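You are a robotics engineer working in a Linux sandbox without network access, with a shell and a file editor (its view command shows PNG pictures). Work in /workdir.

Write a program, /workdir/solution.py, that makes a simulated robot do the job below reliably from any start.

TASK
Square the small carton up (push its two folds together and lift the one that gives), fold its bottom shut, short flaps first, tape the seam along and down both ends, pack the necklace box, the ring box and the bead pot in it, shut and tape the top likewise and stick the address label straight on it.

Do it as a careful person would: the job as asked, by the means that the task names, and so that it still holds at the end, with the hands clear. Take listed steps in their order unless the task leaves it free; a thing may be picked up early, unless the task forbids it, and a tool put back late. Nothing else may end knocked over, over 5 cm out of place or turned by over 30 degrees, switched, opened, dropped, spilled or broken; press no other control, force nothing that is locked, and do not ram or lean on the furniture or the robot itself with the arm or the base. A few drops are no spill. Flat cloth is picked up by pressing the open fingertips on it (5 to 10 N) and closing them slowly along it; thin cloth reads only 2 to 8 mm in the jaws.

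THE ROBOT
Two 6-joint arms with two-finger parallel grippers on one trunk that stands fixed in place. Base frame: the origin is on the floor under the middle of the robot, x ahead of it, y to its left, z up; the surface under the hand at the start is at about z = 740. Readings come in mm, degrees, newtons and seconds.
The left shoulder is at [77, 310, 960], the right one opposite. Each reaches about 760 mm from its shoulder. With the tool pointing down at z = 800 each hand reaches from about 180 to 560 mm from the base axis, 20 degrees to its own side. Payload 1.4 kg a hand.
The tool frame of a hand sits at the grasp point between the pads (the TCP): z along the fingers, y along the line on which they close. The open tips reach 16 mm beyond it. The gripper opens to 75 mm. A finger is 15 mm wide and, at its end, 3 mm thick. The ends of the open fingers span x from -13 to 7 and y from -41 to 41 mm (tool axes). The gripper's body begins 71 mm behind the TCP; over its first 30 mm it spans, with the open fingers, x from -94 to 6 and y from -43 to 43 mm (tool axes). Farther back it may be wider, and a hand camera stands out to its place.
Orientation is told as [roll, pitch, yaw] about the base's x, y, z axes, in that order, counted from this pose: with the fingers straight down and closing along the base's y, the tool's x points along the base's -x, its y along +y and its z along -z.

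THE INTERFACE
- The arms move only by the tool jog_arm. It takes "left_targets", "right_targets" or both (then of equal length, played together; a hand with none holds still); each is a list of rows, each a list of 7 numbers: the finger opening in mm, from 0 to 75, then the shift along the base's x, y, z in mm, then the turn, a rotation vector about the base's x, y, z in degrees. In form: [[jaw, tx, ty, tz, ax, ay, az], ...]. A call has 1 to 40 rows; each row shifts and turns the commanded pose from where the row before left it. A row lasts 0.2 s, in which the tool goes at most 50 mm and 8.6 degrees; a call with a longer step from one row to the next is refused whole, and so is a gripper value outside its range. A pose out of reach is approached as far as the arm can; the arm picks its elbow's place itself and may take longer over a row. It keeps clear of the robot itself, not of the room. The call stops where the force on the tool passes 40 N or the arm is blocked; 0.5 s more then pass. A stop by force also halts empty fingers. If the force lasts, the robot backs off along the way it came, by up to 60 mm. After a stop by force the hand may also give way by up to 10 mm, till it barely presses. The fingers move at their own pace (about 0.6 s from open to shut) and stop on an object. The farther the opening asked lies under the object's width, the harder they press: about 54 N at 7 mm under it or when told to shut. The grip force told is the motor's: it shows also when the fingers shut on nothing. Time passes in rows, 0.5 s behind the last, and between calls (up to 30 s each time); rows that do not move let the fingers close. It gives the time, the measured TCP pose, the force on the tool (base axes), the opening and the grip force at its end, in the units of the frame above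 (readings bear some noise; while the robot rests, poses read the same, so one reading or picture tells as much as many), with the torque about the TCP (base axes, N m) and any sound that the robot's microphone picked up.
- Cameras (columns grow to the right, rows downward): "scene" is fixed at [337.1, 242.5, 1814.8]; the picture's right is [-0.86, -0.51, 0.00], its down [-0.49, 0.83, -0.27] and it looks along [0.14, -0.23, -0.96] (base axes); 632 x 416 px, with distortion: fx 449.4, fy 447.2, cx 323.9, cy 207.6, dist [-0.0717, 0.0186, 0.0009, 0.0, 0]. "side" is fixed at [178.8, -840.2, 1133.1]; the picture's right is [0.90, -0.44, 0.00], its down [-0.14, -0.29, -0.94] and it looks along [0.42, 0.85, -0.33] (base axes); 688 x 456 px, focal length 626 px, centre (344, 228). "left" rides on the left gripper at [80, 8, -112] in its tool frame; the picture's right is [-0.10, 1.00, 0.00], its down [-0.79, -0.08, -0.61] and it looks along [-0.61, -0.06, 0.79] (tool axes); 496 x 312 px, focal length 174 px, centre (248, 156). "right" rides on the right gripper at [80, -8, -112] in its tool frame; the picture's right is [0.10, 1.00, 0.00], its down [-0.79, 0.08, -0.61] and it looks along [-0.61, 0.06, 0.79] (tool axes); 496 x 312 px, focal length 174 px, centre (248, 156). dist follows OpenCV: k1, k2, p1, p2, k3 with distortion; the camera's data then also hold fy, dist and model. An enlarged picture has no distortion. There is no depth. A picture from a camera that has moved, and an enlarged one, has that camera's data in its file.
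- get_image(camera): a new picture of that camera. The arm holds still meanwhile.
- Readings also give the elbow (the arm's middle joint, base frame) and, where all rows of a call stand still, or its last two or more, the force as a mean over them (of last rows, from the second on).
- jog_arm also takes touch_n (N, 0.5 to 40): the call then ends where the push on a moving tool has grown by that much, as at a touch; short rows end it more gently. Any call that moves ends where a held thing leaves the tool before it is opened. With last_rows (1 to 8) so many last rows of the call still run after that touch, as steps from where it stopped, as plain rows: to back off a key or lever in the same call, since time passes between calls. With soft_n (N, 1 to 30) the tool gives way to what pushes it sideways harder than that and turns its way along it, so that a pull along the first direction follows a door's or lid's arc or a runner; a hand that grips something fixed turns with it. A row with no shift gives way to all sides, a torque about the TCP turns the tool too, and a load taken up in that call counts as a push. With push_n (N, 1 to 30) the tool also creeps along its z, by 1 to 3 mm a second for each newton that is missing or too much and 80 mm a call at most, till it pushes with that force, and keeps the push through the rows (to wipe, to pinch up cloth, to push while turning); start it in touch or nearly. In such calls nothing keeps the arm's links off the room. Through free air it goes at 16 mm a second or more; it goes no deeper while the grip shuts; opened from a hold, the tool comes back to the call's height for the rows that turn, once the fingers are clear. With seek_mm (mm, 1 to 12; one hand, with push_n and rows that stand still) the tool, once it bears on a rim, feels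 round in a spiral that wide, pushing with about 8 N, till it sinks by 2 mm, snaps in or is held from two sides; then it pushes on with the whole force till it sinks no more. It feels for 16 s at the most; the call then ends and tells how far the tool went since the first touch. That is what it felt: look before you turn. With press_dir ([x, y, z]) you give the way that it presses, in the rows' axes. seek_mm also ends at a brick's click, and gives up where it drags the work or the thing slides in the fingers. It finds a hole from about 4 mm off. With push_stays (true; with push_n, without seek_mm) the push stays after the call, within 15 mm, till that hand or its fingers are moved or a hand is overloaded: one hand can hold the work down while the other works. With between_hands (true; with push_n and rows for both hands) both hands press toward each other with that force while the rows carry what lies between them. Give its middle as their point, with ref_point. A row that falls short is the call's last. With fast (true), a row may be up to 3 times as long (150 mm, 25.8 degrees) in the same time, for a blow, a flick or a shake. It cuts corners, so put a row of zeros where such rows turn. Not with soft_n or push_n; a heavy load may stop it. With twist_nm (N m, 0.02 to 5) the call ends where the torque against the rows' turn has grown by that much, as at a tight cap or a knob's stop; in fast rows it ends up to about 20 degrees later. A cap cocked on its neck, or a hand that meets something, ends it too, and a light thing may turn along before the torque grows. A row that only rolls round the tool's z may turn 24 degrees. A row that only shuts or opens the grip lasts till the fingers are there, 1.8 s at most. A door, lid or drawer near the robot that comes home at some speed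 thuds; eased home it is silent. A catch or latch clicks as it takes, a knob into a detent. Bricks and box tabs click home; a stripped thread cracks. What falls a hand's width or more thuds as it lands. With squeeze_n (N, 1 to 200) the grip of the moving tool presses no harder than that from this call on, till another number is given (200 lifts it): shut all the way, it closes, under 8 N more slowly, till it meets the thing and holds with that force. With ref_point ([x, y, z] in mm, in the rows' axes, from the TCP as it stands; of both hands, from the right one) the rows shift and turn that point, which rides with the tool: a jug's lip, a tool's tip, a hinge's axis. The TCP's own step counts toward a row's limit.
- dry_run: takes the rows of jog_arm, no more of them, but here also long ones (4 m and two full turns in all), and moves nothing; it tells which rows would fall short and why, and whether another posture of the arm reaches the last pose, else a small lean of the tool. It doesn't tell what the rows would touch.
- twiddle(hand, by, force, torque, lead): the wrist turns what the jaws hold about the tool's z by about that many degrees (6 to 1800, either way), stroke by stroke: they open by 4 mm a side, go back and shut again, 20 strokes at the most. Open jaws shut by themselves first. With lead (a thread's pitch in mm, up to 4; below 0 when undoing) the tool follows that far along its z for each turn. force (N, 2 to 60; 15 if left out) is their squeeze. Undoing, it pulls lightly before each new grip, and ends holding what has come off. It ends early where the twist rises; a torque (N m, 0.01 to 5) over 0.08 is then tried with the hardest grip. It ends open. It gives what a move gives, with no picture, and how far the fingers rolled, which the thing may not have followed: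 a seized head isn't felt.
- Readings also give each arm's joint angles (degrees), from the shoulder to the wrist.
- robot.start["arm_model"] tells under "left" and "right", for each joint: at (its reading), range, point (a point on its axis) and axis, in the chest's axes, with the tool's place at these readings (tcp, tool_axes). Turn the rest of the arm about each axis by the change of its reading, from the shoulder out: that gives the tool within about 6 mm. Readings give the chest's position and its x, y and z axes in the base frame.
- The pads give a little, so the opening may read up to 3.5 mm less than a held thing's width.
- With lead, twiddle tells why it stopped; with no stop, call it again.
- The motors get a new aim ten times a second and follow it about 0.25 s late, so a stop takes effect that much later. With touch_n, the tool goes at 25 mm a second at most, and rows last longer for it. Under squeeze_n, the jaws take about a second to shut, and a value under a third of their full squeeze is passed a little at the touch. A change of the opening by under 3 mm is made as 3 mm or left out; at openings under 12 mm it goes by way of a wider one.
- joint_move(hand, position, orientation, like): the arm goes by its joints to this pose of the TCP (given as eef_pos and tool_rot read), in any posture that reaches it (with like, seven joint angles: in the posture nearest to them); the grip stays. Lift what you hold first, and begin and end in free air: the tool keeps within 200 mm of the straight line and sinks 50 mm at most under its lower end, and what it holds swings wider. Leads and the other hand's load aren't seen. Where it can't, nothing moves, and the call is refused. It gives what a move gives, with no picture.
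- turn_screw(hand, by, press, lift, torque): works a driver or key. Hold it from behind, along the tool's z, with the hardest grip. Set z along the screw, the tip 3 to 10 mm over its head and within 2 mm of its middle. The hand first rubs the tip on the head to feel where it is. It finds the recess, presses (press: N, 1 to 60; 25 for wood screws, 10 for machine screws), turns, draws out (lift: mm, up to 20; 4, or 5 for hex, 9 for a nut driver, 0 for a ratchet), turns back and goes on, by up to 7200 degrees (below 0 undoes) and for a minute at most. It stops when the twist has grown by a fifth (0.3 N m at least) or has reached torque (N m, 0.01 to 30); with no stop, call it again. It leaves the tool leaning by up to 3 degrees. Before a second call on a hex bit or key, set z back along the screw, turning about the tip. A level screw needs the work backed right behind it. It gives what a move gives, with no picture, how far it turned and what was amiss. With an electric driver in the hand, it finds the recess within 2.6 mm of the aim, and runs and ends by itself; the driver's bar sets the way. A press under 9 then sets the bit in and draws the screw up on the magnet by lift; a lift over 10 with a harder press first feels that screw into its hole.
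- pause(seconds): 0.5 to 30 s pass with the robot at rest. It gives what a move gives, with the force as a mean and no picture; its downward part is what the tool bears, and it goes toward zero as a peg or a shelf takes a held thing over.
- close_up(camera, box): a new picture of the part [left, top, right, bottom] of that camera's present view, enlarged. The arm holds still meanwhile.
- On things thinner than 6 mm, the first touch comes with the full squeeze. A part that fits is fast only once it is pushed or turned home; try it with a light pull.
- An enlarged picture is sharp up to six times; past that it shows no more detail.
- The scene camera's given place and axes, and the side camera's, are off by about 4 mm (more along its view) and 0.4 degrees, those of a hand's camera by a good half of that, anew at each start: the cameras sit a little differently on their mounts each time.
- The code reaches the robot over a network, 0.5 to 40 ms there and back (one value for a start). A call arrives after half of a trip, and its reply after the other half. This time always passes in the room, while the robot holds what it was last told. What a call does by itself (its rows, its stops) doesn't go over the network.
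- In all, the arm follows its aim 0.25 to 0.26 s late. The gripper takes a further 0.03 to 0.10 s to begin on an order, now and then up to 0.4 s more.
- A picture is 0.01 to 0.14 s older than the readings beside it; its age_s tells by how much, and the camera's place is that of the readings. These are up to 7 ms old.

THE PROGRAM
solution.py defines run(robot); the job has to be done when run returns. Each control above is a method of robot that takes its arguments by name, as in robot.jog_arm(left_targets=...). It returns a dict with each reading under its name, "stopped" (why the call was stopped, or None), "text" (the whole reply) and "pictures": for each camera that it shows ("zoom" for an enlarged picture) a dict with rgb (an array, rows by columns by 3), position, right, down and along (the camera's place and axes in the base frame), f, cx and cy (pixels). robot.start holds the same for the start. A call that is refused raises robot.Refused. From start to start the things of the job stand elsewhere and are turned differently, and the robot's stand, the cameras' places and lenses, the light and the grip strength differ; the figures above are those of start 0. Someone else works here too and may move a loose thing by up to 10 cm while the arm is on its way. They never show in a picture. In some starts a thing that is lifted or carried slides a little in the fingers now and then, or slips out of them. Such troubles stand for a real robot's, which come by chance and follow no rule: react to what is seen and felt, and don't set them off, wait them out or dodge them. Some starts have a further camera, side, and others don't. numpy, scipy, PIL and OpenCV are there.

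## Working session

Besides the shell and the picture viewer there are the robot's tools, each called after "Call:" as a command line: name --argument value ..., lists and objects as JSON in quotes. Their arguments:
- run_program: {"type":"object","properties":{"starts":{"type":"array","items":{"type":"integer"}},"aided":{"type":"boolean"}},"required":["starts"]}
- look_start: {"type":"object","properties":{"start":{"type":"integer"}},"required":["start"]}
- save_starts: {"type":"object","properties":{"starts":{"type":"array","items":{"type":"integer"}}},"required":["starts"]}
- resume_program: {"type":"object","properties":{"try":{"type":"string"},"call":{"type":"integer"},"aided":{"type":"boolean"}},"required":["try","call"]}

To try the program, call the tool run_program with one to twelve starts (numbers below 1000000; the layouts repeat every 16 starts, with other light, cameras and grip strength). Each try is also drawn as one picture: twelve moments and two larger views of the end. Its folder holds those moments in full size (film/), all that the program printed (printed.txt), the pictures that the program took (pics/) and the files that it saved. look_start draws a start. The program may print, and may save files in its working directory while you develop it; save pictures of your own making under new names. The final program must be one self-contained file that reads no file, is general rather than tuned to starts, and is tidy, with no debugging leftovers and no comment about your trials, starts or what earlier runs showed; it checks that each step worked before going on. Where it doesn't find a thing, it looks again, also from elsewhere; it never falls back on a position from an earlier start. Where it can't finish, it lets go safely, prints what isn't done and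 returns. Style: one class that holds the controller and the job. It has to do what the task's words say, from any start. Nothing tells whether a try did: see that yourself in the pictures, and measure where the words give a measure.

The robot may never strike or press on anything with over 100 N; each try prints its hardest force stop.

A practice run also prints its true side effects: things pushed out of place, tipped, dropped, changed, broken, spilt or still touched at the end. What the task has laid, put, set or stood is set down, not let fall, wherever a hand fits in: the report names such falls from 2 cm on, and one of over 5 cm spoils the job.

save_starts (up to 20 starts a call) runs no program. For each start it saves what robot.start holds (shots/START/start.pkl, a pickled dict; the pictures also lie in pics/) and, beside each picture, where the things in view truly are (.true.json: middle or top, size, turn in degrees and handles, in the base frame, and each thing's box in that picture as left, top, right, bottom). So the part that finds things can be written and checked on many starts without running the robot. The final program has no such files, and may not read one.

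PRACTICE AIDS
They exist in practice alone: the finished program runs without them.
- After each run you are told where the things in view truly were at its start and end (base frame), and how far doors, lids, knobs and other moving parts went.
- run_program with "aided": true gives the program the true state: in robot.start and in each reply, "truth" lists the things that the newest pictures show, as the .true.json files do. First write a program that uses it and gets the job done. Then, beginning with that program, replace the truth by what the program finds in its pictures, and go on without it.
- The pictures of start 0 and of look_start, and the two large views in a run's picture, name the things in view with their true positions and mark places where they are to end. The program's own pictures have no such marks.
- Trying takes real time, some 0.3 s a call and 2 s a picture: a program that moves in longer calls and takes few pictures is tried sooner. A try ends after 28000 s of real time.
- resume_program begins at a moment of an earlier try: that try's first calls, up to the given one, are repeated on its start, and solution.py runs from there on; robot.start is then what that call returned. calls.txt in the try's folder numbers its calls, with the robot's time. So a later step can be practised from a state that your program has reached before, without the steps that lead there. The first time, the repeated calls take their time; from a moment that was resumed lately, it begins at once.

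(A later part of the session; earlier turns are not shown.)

View /workdir/view/a.png

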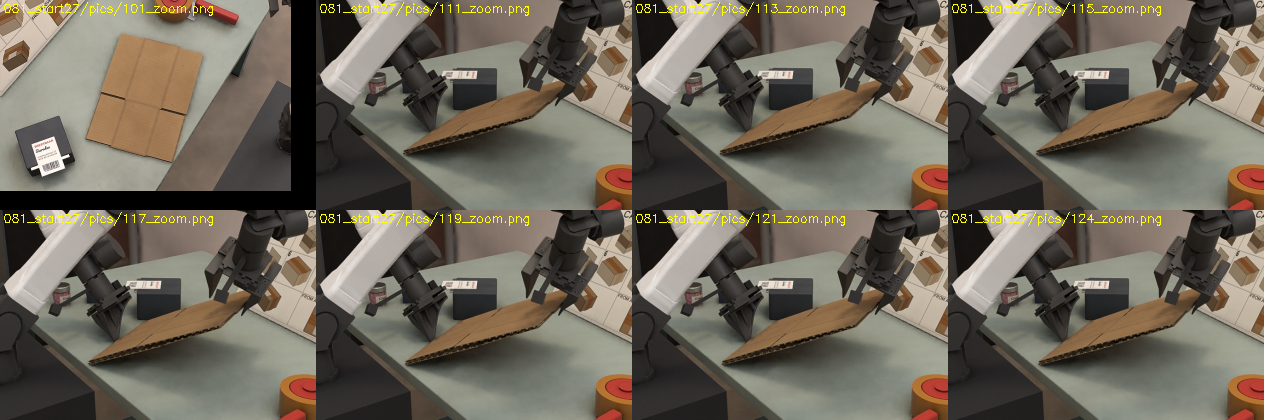

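```bash
cd /workdir && for r in 012 013 014; do echo "=== $r"; sed -n '/^def run/,$p' runs/${r}_start2/solution.py | cut -c1-200 | head -16; (cat runs/${r}_start2/log.txt 2>/dev/null || cat runs/${r}_start2/printed.txt) | grep -E "F(16|20|24|28) " | cut -c1-110; done
```

```text
=== 012
def run(robot):
    c=C(robot); t=c.truth['small carton']; o=A(t['centre']); Q=rz(t['yaw']+90); ex=Q@A(0,-1,0); o[2]=740
    RL=Q@ry(-5)@rx(-20)@DOWN; RR=Q@ry(-15)@rx(0)@DOWN
    a=o-ex*115; b=o+ex*255
    def both(a,b,Fa,Fb,tag='',v=15):
        c.path({'left':[(*load_pose('left',a,RL,Fa),0)],'right':[(*load_pose('right',b,RR,Fb),0)]},v=v,w=4)
        if tag: c.show(tag)
    both(a+Z*100,b+Z*100,0*Z,0*Z,v=40); both(a+Z*12,b+Z*12,0*Z,0*Z,'above')
    both(a+Z*0,b+Z*0,0*Z,0*Z,'down')
    a=o-ex*103+Z*1; b=o+ex*243+Z*1
    both(a,b,ex*5-Z*2,-ex*5-Z*1,'in',v=6)
    for F,hgt in ((8,0),(8,12),(12,12),(16,12),(20,12),(24,12),(28,12),(32,12)):
        d=ex*np.sqrt(346**2-hgt**2)+Z*hgt; u=unit(d)
        both(a,a+d,u*F-Z*2,-u*F+Z*.4,f'F{F}',v=8); c.zoom('side',o+ex*150,200); log(c.ang())
        if c.truth['small carton back wall']['now']<170 or abs(c.force('left')[1])<4: break
    c.pic('scene')
#11 F16 l tip=[437.9 -29.1 748.1] dp=[  0.8  76.1 -36.9] dr=16.7 F=[-1.  14.5  0.9] w=0.0 
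#11 F16 r tip=[ 435.5 -360.7  751. ] dp=[ 15.6 -77.   -3.4] dr=17.2 F=[  1.1 -16.2  -0.6] w=0.0 
#13 F20 l tip=[437.9 -30.2 748.7] dp=[  3.9  95.6 -52.5] dr=21.6 F=[-0.3 19.8  1.1] w=0.0 
#13 F20 r tip=[ 432.6 -358.9  750.2] dp=[ 19.2 -94.5  -7.1] dr=21.4 F=[ -0.7 -19.3   0.5] w=0.0 
#15 F24 l tip=[437.5 -31.  748.6] dp=[  8.2 114.1 -69.5] dr=26.5 F=[-5.  25.8  2.8] w=0.0 
#15 F24 r tip=[ 432.8 -357.5  750.4] dp=[  26.5 -111.8  -10.9] dr=25.8 F=[ -0.6 -23.1   1.2] w=0.0 
#17 F28 l tip=[437.5 -32.7 749.4] dp=[ 14.4 130.5 -86.4] dr=31.4 F=[-0.7 26.7  3.2] w=0.0 
#17 F28 r tip=[ 432.6 -355.6  750.4] dp=[  33.6 -127.9  -15.9] dr=30.0 F=[  1.  -28.6  -0.1] w=0.0 
=== 013
def run(robot):
    c=C(robot); t=c.truth['small carton']; o=A(t['centre']); Q=rz(t['yaw']+90); ex=Q@A(0,-1,0); o[2]=740
    RL=Q@ry(-5)@rx(-22)@DOWN; RR=Q@ry(-15)@rx(2)@DOWN
    a=o-ex*115; b=o+ex*255
    def both(a,b,Fa,Fb,tag='',v=15,hold=0):
        c.path({'left':[(*load_pose('left',a,RL,Fa),0)],'right':[(*load_pose('right',b,RR,Fb),0)]},v=v,w=4,hold=hold)
        if tag: c.show(tag)
    both(a+Z*100,b+Z*100,0*Z,0*Z,v=40); both(a+Z*12,b+Z*12,0*Z,0*Z,'above')
    both(a+Z*0,b+Z*0,-6*Z,-2*Z,'down')
    a=o-ex*101+Z*1; b=o+ex*243+Z*0
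    both(a,b,ex*2-Z*6,-ex*2-Z*2,'in',v=6)
    both(a,b,ex*8-Z*6,-ex*8-Z*1,'in',v=6)
    c.zoom('left',o-ex*100,50); c.zoom('side',o+ex*240,60)
    for F,hgt in ((8,12),(12,12),(16,12),(20,12),(24,12),(27,12)):
        d=ex*np.sqrt(344**2-hgt**2)+Z*hgt; u=unit(d)
        both(a,a+d,u*F-Z*(6+F*.1),-u*F+Z*.4,f'F{F}',v=8,hold=5); c.zoom('side',o+ex*150,200); log(c.ang())
#12 F16 l tip=[433.3 -25.7 744.9] dp=[  4.6  66.2 -13.6] dr=13.4 F=[ 0.6 14.2  8.8] w=0.0 
#12 F16 r tip=[ 433.  -357.8  749.7] dp=[ 14.8 -74.5  -6.1] dr=16.8 F=[  1.2 -15.2  -0.1] w=0.0 
#14 F20 l tip=[433.2 -26.9 745. ] dp=[  7.1  85.  -26.5] dr=17.7 F=[-0.7 18.9  8.1] w=0.0 
#14 F20 r tip=[ 432.4 -356.5  749.7] dp=[ 21.  -92.4  -9.4] dr=21.1 F=[ -0.3 -18.5   0.4] w=0.0 
#16 F24 l tip=[432.7 -28.1 745.8] dp=[ 10.5 102.9 -39.7] dr=22.2 F=[-0.1 21.8  7.7] w=0.0 
#16 F24 r tip=[ 432.6 -354.7  750.2] dp=[  28.4 -109.2  -13.3] dr=25.4 F=[ -1.1 -22.2   0.9] w=0.0 
=== 014
def run(robot):
    c=C(robot); t=c.truth['small carton']; o=A(t['centre']); Q=rz(t['yaw']+90); ex=Q@A(0,-1,0); o[2]=740
    RL=Q@ry(-5)@rx(-35)@DOWN; RR=Q@ry(-15)@rx(2)@DOWN
    a=o-ex*115; b=o+ex*255
    def both(a,b,Fa,Fb,tag='',v=15,hold=0,RL=RL,RR=RR):
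        c.path({'left':[(*load_pose('left',a,RL,Fa),0)],'right':[(*load_pose('right',b,RR,Fb),0)]},v=v,w=4,hold=hold)
        if tag: c.show(tag)
    both(a+Z*100,b+Z*100,0*Z,0*Z,v=40); both(a+Z*12,b+Z*12,0*Z,0*Z)
    both(a+Z*0,b+Z*0,-5*Z,-2*Z,'down')
    a=o-ex*101+Z*1; b=o+ex*243+Z*0
    both(a,b,ex*8-Z*5,-ex*8-Z*1,'in',v=6)
    for F,hgt in ((12,14),(16,14),(20,14),(24,14),(27,14)):
        d=ex*np.sqrt(344**2-hgt**2)+Z*hgt; u=unit(d)
        both(a,a+d,u*F-Z*(6+F*.1),-u*F+Z*.4,f'F{F}',v=8,hold=2); c.zoom('side',o+ex*150,200); log(c.ang())
        if c.truth['small carton back wall']['now']<176 or abs(c.force('left')[1])<4: break
    for th,F in ((10,14),(16,8),(25,5),(40,3),(60,2),(80,2),(90,2)):
#7 F16 l tip=[433.2 -25.1 745.6] dp=[ 9.8 48.7 -8.6] dr=9.9 F=[-0.3 15.2  7.6] w=0.0 
#7 F16 r tip=[ 434.1 -357.8  754.2] dp=[ 16.1 -74.6  -3.4] dr=17.0 F=[  0.2 -15.5   0.4] w=0.0 
#9 F20 l tip=[433.8 -25.8 746.2] dp=[ 13.4  64.  -19.5] dr=13.5 F=[-1.  18.6  8.4] w=0.0 
#9 F20 r tip=[ 433.3 -356.3  753.6] dp=[ 22.  -92.3  -7.3] dr=21.3 F=[  1.1 -18.6   0.7] w=0.0 
```

```bash
cd /workdir; ls; ls src dev tools; wc -l src/*.py; cat src/00_head.py
```

```text
__pycache__
ck
dev
last.sh
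log.txt
mk.sh
old
pics
pics.sh
res.sh
runs
shots
solution.py
src
start0
tools
view
dev:
base.py
e1.py
e10.py
e11.py
e12.py
e13.py
e14.py
e15.py
e16.py
e17.py
e18.py
e19.py
e2.py
e20.py
e21.py
e22.py
e23.py
e24.py
e25.py
e26.py
e27.py
e28.py
e29.py
e3.py
e30.py
e31.py
e32.py
e33.py
e34.py
e35.py
e36.py
e37.py
e4.py
e5.py
e6.py
e7.py
e8.py
e9.py
gun.py
p1.py
p2.py
t0.py
t1.py
t2.py
t3.py

src:
00_head.py
05_sight.py
06_things.py
10_motion.py
20_look.py
30_goods.py
40_square.py
50_carton.py
90_dev.py

tools:
calfit.py
calstudy.py
cam.py
data.py
env.py
fake.py
flipik.py
guard.py
handview.py
ik2.py
ik3.py
ik4.py
ik5.py
ik6.py
ikstudy.py
mont.py
summ.py
tapeik.py
tapeik2.py
tapeik3.py
tapeik4.py
topview.py
  195 src/00_head.py
   98 src/05_sight.py
   77 src/06_things.py
  207 src/10_motion.py
  221 src/20_look.py
   99 src/30_goods.py
  113 src/40_square.py
  100 src/50_carton.py
  101 src/90_dev.py
 1211 total
"""Squares a carton up, shuts and tapes its bottom, packs it, shuts and tapes its top and labels it.

Units are mm, degrees and newtons, in the robot's base frame as the scene camera sees it.
"""
import re
from collections import namedtuple
from functools import partial
from itertools import product

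import cv2
import numpy as np
from scipy.optimize import least_squares
from scipy.spatial.transform import Rotation

X, Y, Z = np.eye(3)
NONE = np.zeros(3)
TABLE = 740.0
DOWN = np.diag([-1.0, 1.0, -1.0])           # tool axes with the fingers straight down
TIP = np.array([0.0, 0.0, 16.0])            # the fingertips in the tool's frame
LENS = np.array([80.0, 0.0, -112.0])        # a hand's camera in the tool's frame
SIDE = {"left": 1, "right": -1}
OTHER = {"left": "right", "right": "left"}

# The arms: link lengths, joint ranges and joint stiffness (N m / rad).
UPPER, FORE, LINK = 264.0, np.hypot(245, 60), 74.0
BEND = np.degrees(np.arctan2(60, 245))
HAND = np.array([44.0, 0.0, 166.3])
RANGE = np.array([[-148, 173], [-88, 118], [2, 175], [-88, 88], [2, 178], [-118, 118]], float)
STIFF = np.array([80.0, 80.0, 80.0, 10.0, 10.0, 10.0])
# How far an arm may differ from its readings: six joint zeros, its base's place and its camera's place.
SKEW_SPREAD = np.array([0.7, 0.4, 0.5, 2.5, 1.5, 3.0, 15, 12, 4, 2.5, 2.5, 2.5])

# Where a hand is wanted: TCP, tool axes, opening, and the force and the torque about the TCP that it exerts.
Way = namedtuple("Way", "p R jaw force torque")
# A block: its middle, its axes and half of its size.
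Block = namedtuple("Block", "p R half")
# A picture: the camera, three colour maps (logarithms, 0 on the table top) and where the robot hides nothing.
View = namedtuple("View", "p R f centre red yellow light free")

TRUNK = Block(np.zeros(3), np.eye(3), np.array([182.0, 600, 892]))          # what the robot keeps its hands out of
BULK = np.array([(0, 0, 16), *product((6, -94), (-43, 43), (-71, -101)), *product((-14, -74), (-30, 30), (-195,)),
                 *product((80,), (-15, 15), (-112,))], float)               # the hand's outermost points


class Trouble(Exception):
    """A step has failed."""


# -------------------------------------------------------------------- geometry

def vec(*values):
    return np.array(values, float)


def norm(v):
    return np.linalg.norm(v, axis=-1)


def unit(v):
    return v / norm(v)


def sin(degrees):
    return np.sin(np.radians(degrees))


def cos(degrees):
    return np.cos(np.radians(degrees))


def heading(v):
    return np.degrees(np.arctan2(v[1], v[0]))


def level(degrees):
    """The level direction with this heading."""
    return vec(cos(degrees), sin(degrees), 0)


def nearest(angle, to, period=360):
    return to + (angle - to + period / 2) % period - period / 2


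def turn(axis, degrees=1.0):
    """The matrix of a turn about an axis, or of a rotation vector in degrees."""
    return cv2.Rodrigues(np.radians(np.asarray(axis, float) * degrees))[0]


def turn_vector(R):
    return np.degrees(Rotation.from_matrix(R).as_rotvec())


def axes(z, x):
    """Tool axes with the fingers along z and the camera's side towards x."""
    z = unit(z)
    x = unit(x - z * (x @ z))
    return np.column_stack([x, np.cross(z, x), z])


def grid(xs, ys, zs):
    return np.array(list(product(xs, ys, zs)), float)


def corners(block, grow=0.0):
    return block.p + (grid(*[(-1, 1)] * 3) * (block.half + grow)) @ block.R.T


def around(points, yaw):
    """The upright block, turned by yaw, that holds some points."""
    R = turn(Z, yaw)
    low, high = (points @ R).min(axis=0), (points @ R).max(axis=0)
    return Block(R @ (low + high) / 2, R, (high - low) / 2)


def outside(points, block):
    """How far the nearest of some points lies outside a block (below 0: inside)."""
    beyond = np.abs((points - block.p) @ block.R) - block.half
    return (norm(np.maximum(beyond, 0)) + np.minimum(beyond.max(axis=1), 0)).min()


# -------------------------------------------------------------------- the arms

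def joints_for(hand, p, R):
    """The joint angles for a tool pose."""
    side = SIDE[hand]
    wrist = p - R @ HAND - vec(60, 300 * side, 960)
    swing = heading(wrist)
    local = turn(Z, -swing) @ R
    pitch = np.degrees(np.arctan2(-local[2, 2], local[0, 2]))
    yaw = np.degrees(np.arcsin(np.clip(local[1, 2], -1, 1)))
    rest = (turn(Y, pitch) @ turn(Z, yaw)).T @ local
    roll = np.degrees(np.arctan2(rest[2, 1], rest[1, 1]))
    out, up = np.hypot(*wrist[:2]) - 20 - LINK * cos(pitch), wrist[2] + LINK * sin(pitch)
    elbow = np.degrees(np.arccos(np.clip((out ** 2 + up ** 2 - UPPER ** 2 - FORE ** 2) / (2 * UPPER * FORE), -1, 1)))
    shoulder = np.degrees(np.arctan2(out, up) - np.arctan2(FORE * sin(elbow), UPPER + FORE * cos(elbow)))
    return vec(-side * swing, shoulder, elbow + BEND, pitch - (shoulder + elbow + BEND - 90), 90 + side * yaw, -side * roll)


def chain(hand, q):
    """Points on the six joints' axes, those axes, the TCP and the tool axes at some joint angles."""
    side = SIDE[hand]
    base, R1 = vec(60, 300 * side, 960), turn(Z, -side * q[0])
    shoulder = base + R1 @ vec(20, 0, 0)
    elbow = shoulder + R1 @ turn(Y, q[1]) @ vec(0, 0, UPPER)
    R3 = R1 @ turn(Y, q[1] + q[2] - 90)
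    fourth = elbow + R3 @ vec(245, 0, 60)
    R4 = R3 @ turn(Y, q[3])
    wrist = fourth + R4 @ vec(LINK, 0, 0)
    R = R4 @ turn(Z, side * (q[4] - 90)) @ turn(X, -side * q[5]) @ turn(Y, 90)
    points = np.array([base, shoulder, elbow, fourth, wrist, wrist])
    hinges = np.array([-side * Z, R1[:, 1], R1[:, 1], R1[:, 1], side * R4[:, 2], -side * R[:, 2]])
    return points, hinges, wrist + R @ HAND, R


def leeway(hand, q):
    """About how many degrees a posture keeps from the joints' ends, a stretched elbow and the robot's trunk."""
    points, _, p, R = chain(hand, q)
    trunk = min(outside(p + BULK @ R.T, TRUNK), outside(points[3:5], TRUNK) - 22)
    return min((q - RANGE[:, 0]).min(), (RANGE[:, 1] - q).min(), (q[2] - BEND - 12) / 2, trunk / 2.5)


def spine(hand, q):
    """Points along the middle of an arm, from the shoulder into the hand."""
    points, _, p, R = chain(hand, q)
    knots = [*points[1:5], p + R @ vec(0, 0, -86)]
    return np.vstack([np.linspace(a, b, count) for a, b, count in zip(knots, knots[1:], (8, 12, 4, 5))])


def hand_parts(jaw):
    """The fingers, the gripper's body, its motor and the camera as convex parts in the tool's frame."""
    sections = ((-8, 16, 3), (-25, -5, 7), (-60, -35, 15), (-100, -52, 24), (-94, -71, 24))
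    fingers = [np.vstack([grid((7, x / 2, x), (s * jaw / 2, s * (jaw / 2 + thick)), (z,)) for x, z, thick in sections])
               for s in (1, -1)]
    return fingers + [grid((6, -44, -94), (-43, 0, 43), (-71, -101)), grid((-14, -74), (-30, 30), (-130, -166, -195)),
                      grid((10, 40, 68, 92), (-20, 20), (-100, -124))]


def touch(point, R, jaw=0.0, push=NONE, at=TIP):
    """The way that brings the tool's point `at` to a point and pushes there."""
    lever = R @ at
    return Way(point - lever, R, jaw, np.asarray(push, float), np.cross(lever, push) / 1000)


def grasp_axes(side, tilt=0.0, lean=0.0):
    """Tool axes for a grip from above with the camera on a side; a tilt takes the hand away from that side."""
    R = axes(-Z, side)
    return turn(R[:, 0], lean) @ turn(R[:, 1], tilt) @ R


def between(a, b, share):
    R = turn(turn_vector(b.R @ a.R.T), share) @ a.R
    return Way(a.p + (b.p - a.p) * share, R, b.jaw, a.force + (b.force - a.force) * share,
               a.torque + (b.torque - a.torque) * share)
```

```bash
cd /workdir; cat src/10_motion.py; cat src/40_square.py
```

```text
class Packer:
    def __init__(self, robot):
        self.robot = robot
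        self.read = dict(robot.start)
        self.scene = robot.start["pictures"]["scene"]
        self.skew = {hand: np.zeros(12) for hand in SIDE}
        self.held = {hand: np.zeros((0, 3)) for hand in SIDE}       # points of what a hand carries, in its frame
        self.poses, self.things = {}, {}                            # what stands on the table, and blocks around it
        self.gun_home = None
        self.top = None                                             # the table top's outline
        self.tints = {}                                             # the table top's colour in each camera
        self.asked, self.way = {}, {}
        for hand in SIDE:
            self.take_over(hand, min(75.0, self.read[hand + "_width"]))

    # ---------------------------------------------------------------- moving

    def call(self, name, **arguments):
        reply = getattr(self.robot, name)(**arguments)
        self.read.update(reply)
        return reply

    def reading(self, hand):
        turned = Rotation.from_euler("xyz", self.read[hand + "_tool_rot"], degrees=True).as_matrix()
        return np.array(self.read[hand + "_eef_pos"], float), turned @ DOWN

    def place(self, hand, q):
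        """Where the tool truly is when the motors read these angles."""
        p, R = chain(hand, q + self.skew[hand][:6])[2:]
        return p + self.skew[hand][6:9], R

    def joints(self, hand, way):
        """The motors' angles that truly bring the tool to a way."""
        return joints_for(hand, way.p - self.skew[hand][6:9], way.R) - self.skew[hand][:6]

    def pose(self, hand):
        return self.place(hand, joints_for(hand, *self.reading(hand)))

    def tip(self, hand, at=TIP):
        p, R = self.pose(hand)
        return p + R @ at

    def width(self, hand):
        return self.read[hand + "_width"]

    def take_over(self, hand, jaw):
        """Go on from where the hand is, as the robot does after a stop."""
        self.asked[hand] = self.reading(hand)
        self.way[hand] = Way(*self.pose(hand), jaw, NONE, NONE)

    def command(self, hand, way):
        """The pose to ask of the soft arm so that it comes to lie, and to push, as the way says."""
        q = self.joints(hand, way)
        points, hinges, p, _ = chain(hand, q)
        q = q + np.degrees((np.cross(hinges, p - points) @ way.force / 1000 + hinges @ way.torque) / STIFF)
        wanted = chain(hand, q)[2]
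        low, high = np.maximum(RANGE[:, 0] + 1.5, vec(-180, -180, BEND + 6, -180, -180, -180)), RANGE[:, 1] - 1.5
        for _ in range(3):                  # at a joint's end the others make up for the place
            if (q >= low).all() and (q <= high).all():
                break
            q = np.clip(q, low, high)
            points, hinges, p, _ = chain(hand, q)
            slopes = np.radians(np.cross(hinges, p - points)).T * ((q > low) & (q < high))
            q = q + np.linalg.solve(slopes.T @ slopes + np.diag([1.0, 1, 1, 4, 4, 4]), slopes.T @ (wanted - p))
        return chain(hand, np.clip(q, low, high))[2:]

    def move(self, left=None, right=None, speed=200.0, spin=40.0, rest=0, **options):
        """Take the hands through their ways together, on straight lines."""
        plans = {hand: [ways] if isinstance(ways, Way) else list(ways)
                 for hand, ways in (("left", left), ("right", right)) if ways is not None}
        stations = {hand: [(self.way[hand], self.asked[hand])] for hand in plans}
        for k in range(max(map(len, plans.values()))):
            legs = {hand: (stations[hand][-1][0], plans[hand][min(k, len(plans[hand]) - 1)]) for hand in plans}
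            seconds = max(max(norm(b.p - a.p) / speed, norm(turn_vector(b.R @ a.R.T)) / spin,
                              norm(self.command(hand, b)[0] - self.command(hand, a)[0]) / speed)
                          for hand, (a, b) in legs.items())
            count = max(1, int(np.ceil(seconds / 0.2 - 1e-6)))
            for step in range(1, count + 1):
                self.add_station(stations, {hand: between(*legs[hand], step / count) for hand in plans})
        for line in stations.values():
            line += line[-1:] * rest
        for first in range(0, len(next(iter(stations.values()))) - 1, 40):
            self.play({hand: line[first:first + 41] for hand, line in stations.items()}, options)

    def go(self, hand, ways, **options):
        self.move(**{hand: ways}, **options)

    def add_station(self, stations, ways):
        """Append one step for each hand, cut into as many rows as the robot's limits ask for."""
        goals = {hand: self.command(hand, way) for hand, way in ways.items()}
        starts = {hand: stations[hand][-1][1] for hand in ways}
        steps = {hand: (goals[hand][0] - starts[hand][0], turn_vector(goals[hand][1] @ starts[hand][1].T)) for hand in ways}
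        count = int(max(max(norm(shift) / 49, norm(twist) / 8.5) for shift, twist in steps.values())) + 1
        for hand, (shift, twist) in steps.items():
            p, R = starts[hand]
            stations[hand] += [(ways[hand], (p + shift * k / count, turn(twist, k / count) @ R)) for k in range(1, count + 1)]

    def play(self, stations, options):
        rows = {hand + "_targets": [[float(way.jaw), *map(float, p - p0), *map(float, turn_vector(R @ R0.T))]
                                    for (_, (p0, R0)), (way, (p, R)) in zip(line, line[1:])]
                for hand, line in stations.items()}
        reply = self.call("jog_arm", **rows, **options)
        short = re.search(r"out of reach[^\n]*?row (\d+)", reply["text"])
        for hand, line in stations.items():
            self.way[hand], self.asked[hand] = line[min(int(short.group(1)), len(line) - 1) if short else -1]
            if reply["stopped"]:
                self.take_over(hand, self.way[hand].jaw)
        if reply["stopped"] or short:
            raise Trouble(f"an arm was stopped ({reply['stopped'] or 'out of reach'})")

    def shifted(self, hand, by=NONE, **changes):
        """The hand's present way, shifted and without its push."""
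        return self.way[hand]._replace(**{"p": self.way[hand].p + by, "force": NONE, "torque": NONE, **changes})

    def settle(self, hand, way, at=TIP, within=1.5):
        """Go to a way through free air, and make up for what the joints' friction leaves over."""
        aim = way
        for _ in range(3):
            self.go(hand, aim, speed=100, rest=1)
            miss = way.p + way.R @ at - self.tip(hand, at)
            if norm(miss) < within or norm(miss) > 15:
                break
            aim = aim._replace(p=aim.p + miss)
        return aim.p - way.p

    # ---------------------------------------------------------------- finding a path

    def hand_points(self, hand, p, R, jaw):
        return p + np.vstack([*hand_parts(jaw), self.held[hand]]) @ R.T

    def room(self, hand, q, jaw):
        """How far a posture keeps from each obstacle, less the distance that is wanted there."""
        other, way = OTHER[hand], self.way[OTHER[hand]]
        points, theirs = self.hand_points(hand, *self.place(hand, q), jaw), self.hand_points(other, *way[:3])
        arm, their_arm = spine(hand, q), spine(other, self.joints(other, way))
        return vec(*[min(outside(points, block) - 22, outside(arm[14:], block) - 55)
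                     for block in sum(self.things.values(), ROOM)],
                   norm(arm[:, None] - their_arm).min() - 165, norm(points[:, None] - theirs).min() - 40,
                   norm(points[:, None] - their_arm).min() - 70, norm(theirs[:, None] - arm).min() - 70,
                   norm(points[:, None] - arm[:14]).min() - 70, 3 * leeway(hand, q) - 9)

    def fits(self, hand, way):
        return self.room(hand, self.joints(hand, way), way.jaw).min() > 0

    def gap(self, points, names):
        """How far some points keep from the named things."""
        return min([outside(points, block) for name in names for block in self.things.get(name, ())] + [100])

    def ease(self, hand, ways, names=()):
        """The least leeway of the arm, or the least gap between the hand and the named things, in some ways."""
        return min(min(leeway(hand, self.joints(hand, way)), self.gap(self.hand_points(hand, *way[:3]), names)) for way in ways)

    def reaching(self, hand, points, R):
        """Tool axes that are tilted outwards just enough to reach all of some points with the fingertips."""
        across = np.cross(unit((points[0] - vec(60, 300 * SIDE[hand], 0)) * vec(1, 1, 0)), Z)
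        tilted = [turn(across, tilt) @ R for tilt in range(0, 46, 3)]
        return max(tilted, key=lambda R: min(self.ease(hand, [touch(point, R) for point in points]), 7))

    def travel(self, hand, goal, upright=False, speed=240):
        """Go to a way around all obstacles, turning the joints evenly; upright keeps the hand's load level."""
        start = self.way[hand]
        ends = [self.joints(hand, way) for way in (start, goal)]
        jaw = max(start.jaw, goal.jaw) if not len(self.held[hand]) else self.width(hand)
        least = [np.minimum(self.room(hand, q, jaw), 0) - 3 for q in ends]

        def postures(knots, step):
            return [q for a, b in zip(knots, knots[1:]) for q in np.linspace(a, b, int(np.abs(b - a).max() / step) + 2)[1:]]

        def clear(q):
            R = self.place(hand, q)[1]
            if upright and (R @ start.R.T)[2, 2] < cos(35):
                return False
            wanted = np.minimum(*[np.minimum(low + 0.8 * np.abs(q - end).max(), 0) for low, end in zip(least, ends)])
            return (self.room(hand, q, jaw) >= wanted).all()

        def raised(way, height):
            return self.joints(hand, way._replace(p=way.p + Z * height))

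        random = np.random.default_rng(0)
        routes = [[]] + [[raised(start, a), raised(goal, b)] for a, b in product((0, 50, 110, 180), repeat=2)]
        routes += [[(ends[0] + ends[1]) / 2 + random.normal(size=6) * vec(15, 25, 25, 30, 25, 10) * (1 + k / 400)] for k in range(600)]
        routes += [[end + random.normal(size=6) * vec(15, 20, 20, 25, 20, 10) for end in ends] for _ in range(900)]
        routes = [[ends[0], *route, ends[1]] for route in routes]
        for knots in sorted(routes, key=lambda knots: norm(np.diff(knots, axis=0) * vec(2, 2, 2, 1, 1, 0.5)).sum()):
            if all(map(clear, knots[1:-1])) and all(map(clear, postures(knots, 15))) and all(map(clear, postures(knots, 3))):
                path = [self.place(hand, q) for q in postures(knots, 8)]
                ways = [between(start, goal, (k + 1) / len(path))._replace(p=p, R=R) for k, (p, R) in enumerate(path)]
                return self.go(hand, ways[:-1] + [goal], speed=speed, spin=42)
        raise Trouble(f"no free path for the {hand} arm")

    def approach(self, left, right):
        """Bring both hands to their ways, one after the other."""
        goals = {"left": left, "right": right}
        first = max(SIDE, key=lambda hand: self.room(hand, self.joints(hand, goals[hand]), goals[hand].jaw)[-6:-2].min())
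        if self.room(first, self.joints(first, goals[first]), goals[first].jaw)[-6:-2].min() < -20:
            self.park(OTHER[first])
        for hand in (first, OTHER[first]):
            self.travel(hand, goals[hand])

    def park(self, *hands):
        """Take hands out of the work's and the scene camera's way."""
        for hand in hands:
            side = SIDE[hand]
            way = touch(vec(230, 540 * side, 990), turn(Z, 50 * side) @ turn(Y, -20) @ DOWN, 75)
            if norm(way.p - self.way[hand].p) > 10:
                self.travel(hand, way)

    # ---------------------------------------------------------------- squaring the carton up

    @staticmethod
    def flat_points(pose):
        return placed([grid(np.linspace(-102, 242, 13), np.linspace(-122, 122, 9), (8,))], *pose)[0]

    @staticmethod
    def folds(pose):
        """The ways of squaring up: a stop at the near fold, the far fold on a pad, and that fold between the fingertips."""
        seam, Q = level(pose[2]), turn(Z, pose[2] + 90)
        near = vec(*pose[:2], TABLE) - seam * 106

        def stop(up=0.0, lean=38, along=0.0, down=0.0):
            return touch(near - seam * 2 + Z * up, Q @ turn(Y, -10) @ turn(X, -lean) @ DOWN, 0, seam * along - Z * down)

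        def scoop(rise, lean=35, depth=87, force=0.0, off=NONE):
            line = seam * cos(rise) + Z * sin(rise)
            return touch(near + line * 342 + Z * 6 + off, Q @ turn(Y, -15) @ turn(X, lean) @ DOWN, 70, -line * force, vec(0, -35, 16 - depth))

        def corner(angle, along=0.0, down=0.0, off=NONE):
            point = near + seam * (143 + 140 * cos(angle) - 40 * cos(angle) / sin(angle)) + Z * (6 + 140 * sin(angle))
            return touch(point + off, scoop(0).R, 70, -seam * along - Z * down, vec(0, 35, 16))

        return stop, scoop, corner

    def work_place(self):
        """Poses through which the flat carton can slide to a place where both hands can square it up."""
        start, fixed = self.poses["flat carton"], ("feeder", "tape gun")
        goals = sorted(grid(range(430, 501, 10), range(-210, -69, 10), range(-92, -67, 4)),
                       key=lambda goal: norm((goal - (462, -150, -80)) * vec(1, 0.6, 2)))
        first = self.gap(self.flat_points(start), fixed)
        for need, goal in [(3.5, start)] * bool((np.abs(start - (465, -140, -80)) <= (35, 70, 12)).all()) + list(product((7, 4), goals)):
            stop, scoop, corner = self.folds(goal)
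            if (self.gap(self.flat_points(goal), fixed) < 2 * need
                    or self.ease("left", [stop(), stop(lean=48), stop(60)], fixed) < need
                    or self.ease("right", [scoop(0, 20, 4, off=level(goal[2]) * 18 + Z * up) for up in (0, 50)]
                                 + [scoop(12, 35, 30), scoop(35), corner(65), corner(135)], fixed) < need):
                continue
            for detour in sorted(grid((-50, 0, 50), (-50, 0, 50), (0,)), key=norm):
                path = [start + (goal - start) * s + detour * sin(180 * s) for s in np.linspace(0, 1, 13)]
                if all(self.gap(self.flat_points(pose), fixed) > min(first - 1, 8) for pose in path):
                    return path
        raise Trouble("there is no room to square the carton up")

    def drag(self, path):
        """Slide the flat carton through some poses, with the fingertips of both hands pressed on it."""
        half = path[len(path) // 2]
        towards = turn(Z, -half[2]) @ unit(vec(60, 300, 0) - vec(*half[:2], 0) - 70 * level(half[2]))
        lines, tools = {}, {}
        for hand, side in SIDE.items():
            spot = vec(70, 0, 0) + side * 100 * towards
            lines[hand] = [placed([spot + Z * np.interp(spot[0], (-100, 40), (6, 11))], *pose)[0] for pose in path]
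            facing = unit(vec(60, 300 * side, 0) - lines[hand][0] * vec(1, 1, 0))
            tools[hand] = self.reaching(hand, [*lines[hand], lines[hand][0] + Z * 60, lines[hand][-1] + Z * 60], grasp_axes(facing, -8))

        def ways(k, up=0.0, press=0.0, pull=0.0):
            return [touch(line[k] + Z * up, tools[hand], 0, unit(line[max(k, 1)] - line[max(k, 1) - 1] + Z * 1e-3) * pull - Z * press)
                    for hand, line in lines.items()]

        self.approach(*ways(0, 60))
        self.move(*ways(0, 12), speed=100)
        self.move(*ways(0, 0, 6), speed=30, rest=1)
        self.move(*zip(*[ways(k, 0, 6, 1.6) for k in range(len(path))]), speed=70, rest=1)
        self.move(*zip(ways(-1, 0, 4), ways(-1, 4), ways(-1, 60)), speed=100)
        self.know("flat carton", path[-1])

    def make_room(self):
        """Put the goods out of the way and slide the flat carton to the place of work."""
        for _ in range(6):
            path = self.work_place()
            goal = path[-1]
            zone = [self.flat_points(pose) for pose in path[::2]] + placed([grid((-190, -150, -110), range(-80, 81, 20), (8,))], *goal)
            zone += [disc(*TAPING[:2], radius, (TABLE + 8,)) for radius in (60, 100, 140, 175)]
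            self.clear_away(np.vstack(zone))
            self.park("left")
            self.measure_flat()
            if norm(self.poses["flat carton"] - path[0]) > 8:
                continue
            if norm(goal - path[0]) < 4:
                return
            strokes = int(abs(goal[2] - path[0][2]) / 45) + 1
            self.drag(path[:int(np.ceil(12 / strokes)) + 1])
            self.park("left", "right")
            self.measure_flat()
        raise Trouble("the flat carton can't be slid into place")

    def open_up(self):
        """Push the carton's two folds together, lift the one that gives, and bend the walls so far over that they stay square."""
        pose = self.poses["flat carton"]
        seam = level(pose[2])
        stop, scoop, corner = self.folds(pose)
        self.approach(stop(60), scoop(0, 20, 4, off=seam * 18 + Z * 50))
        self.move(stop(8), scoop(0, 20, 4, off=seam * 18 + Z * 6), speed=100, rest=1)
        self.move(stop(down=6), scoop(0, 20, 4, off=seam * 18 - Z * 6), speed=25)
        self.move(stop(along=4, down=6), scoop(0, 20, 4, 6, -Z * 2), speed=30)
        self.go("right", [scoop(*step, 6) for step in ((6, 25, 5), (12, 35, 30), (20, 35, 70), (27, 35, 87), (35, 35, 87))], speed=70)
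        self.know("flat carton", None)
        self.know("carton", (*pose[:2] + 4 * seam[:2], pose[2], 90, 9, 0, 0, 0, 0, 0))
        spans = []
        for force in range(12, 37, 3):
            self.move(stop(along=0.65 * force, down=6), scoop(35, force=force), speed=60, rest=2)
            spans.append(norm(self.tip("left") - self.tip("right", vec(0, -35, -71))))
            self.trace(force, spans)
            if len(spans) > 1 and spans[-1] < spans[-2] - 8:
                break
        self.move(stop(along=4, down=6), scoop(35, force=6, off=-(seam * cos(35) + Z * sin(35)) * 15), speed=100)
        self.move([stop(0, lean, 3, 6) for lean in (40, 44, 48)], [corner(*step) for step in ((65, 4, 1), (85, 3.5, 2), (105, 2, 7))], speed=80)
        self.trace(105, spans)
        self.go("left", [stop(lean=48), stop(lean=48)._replace(p=stop(lean=48).p - stop(lean=42).R[:, 2] * 200)])
        self.go("right", [corner(120, 1, 7), corner(135, 0, 7)], speed=80, rest=2)
        self.trace(135, spans)
        self.go("right", [corner(120, 0, 1), corner(105), corner(90), corner(78, off=Z * 4), corner(78, off=Z * 60 + seam * 25)], speed=70)
```

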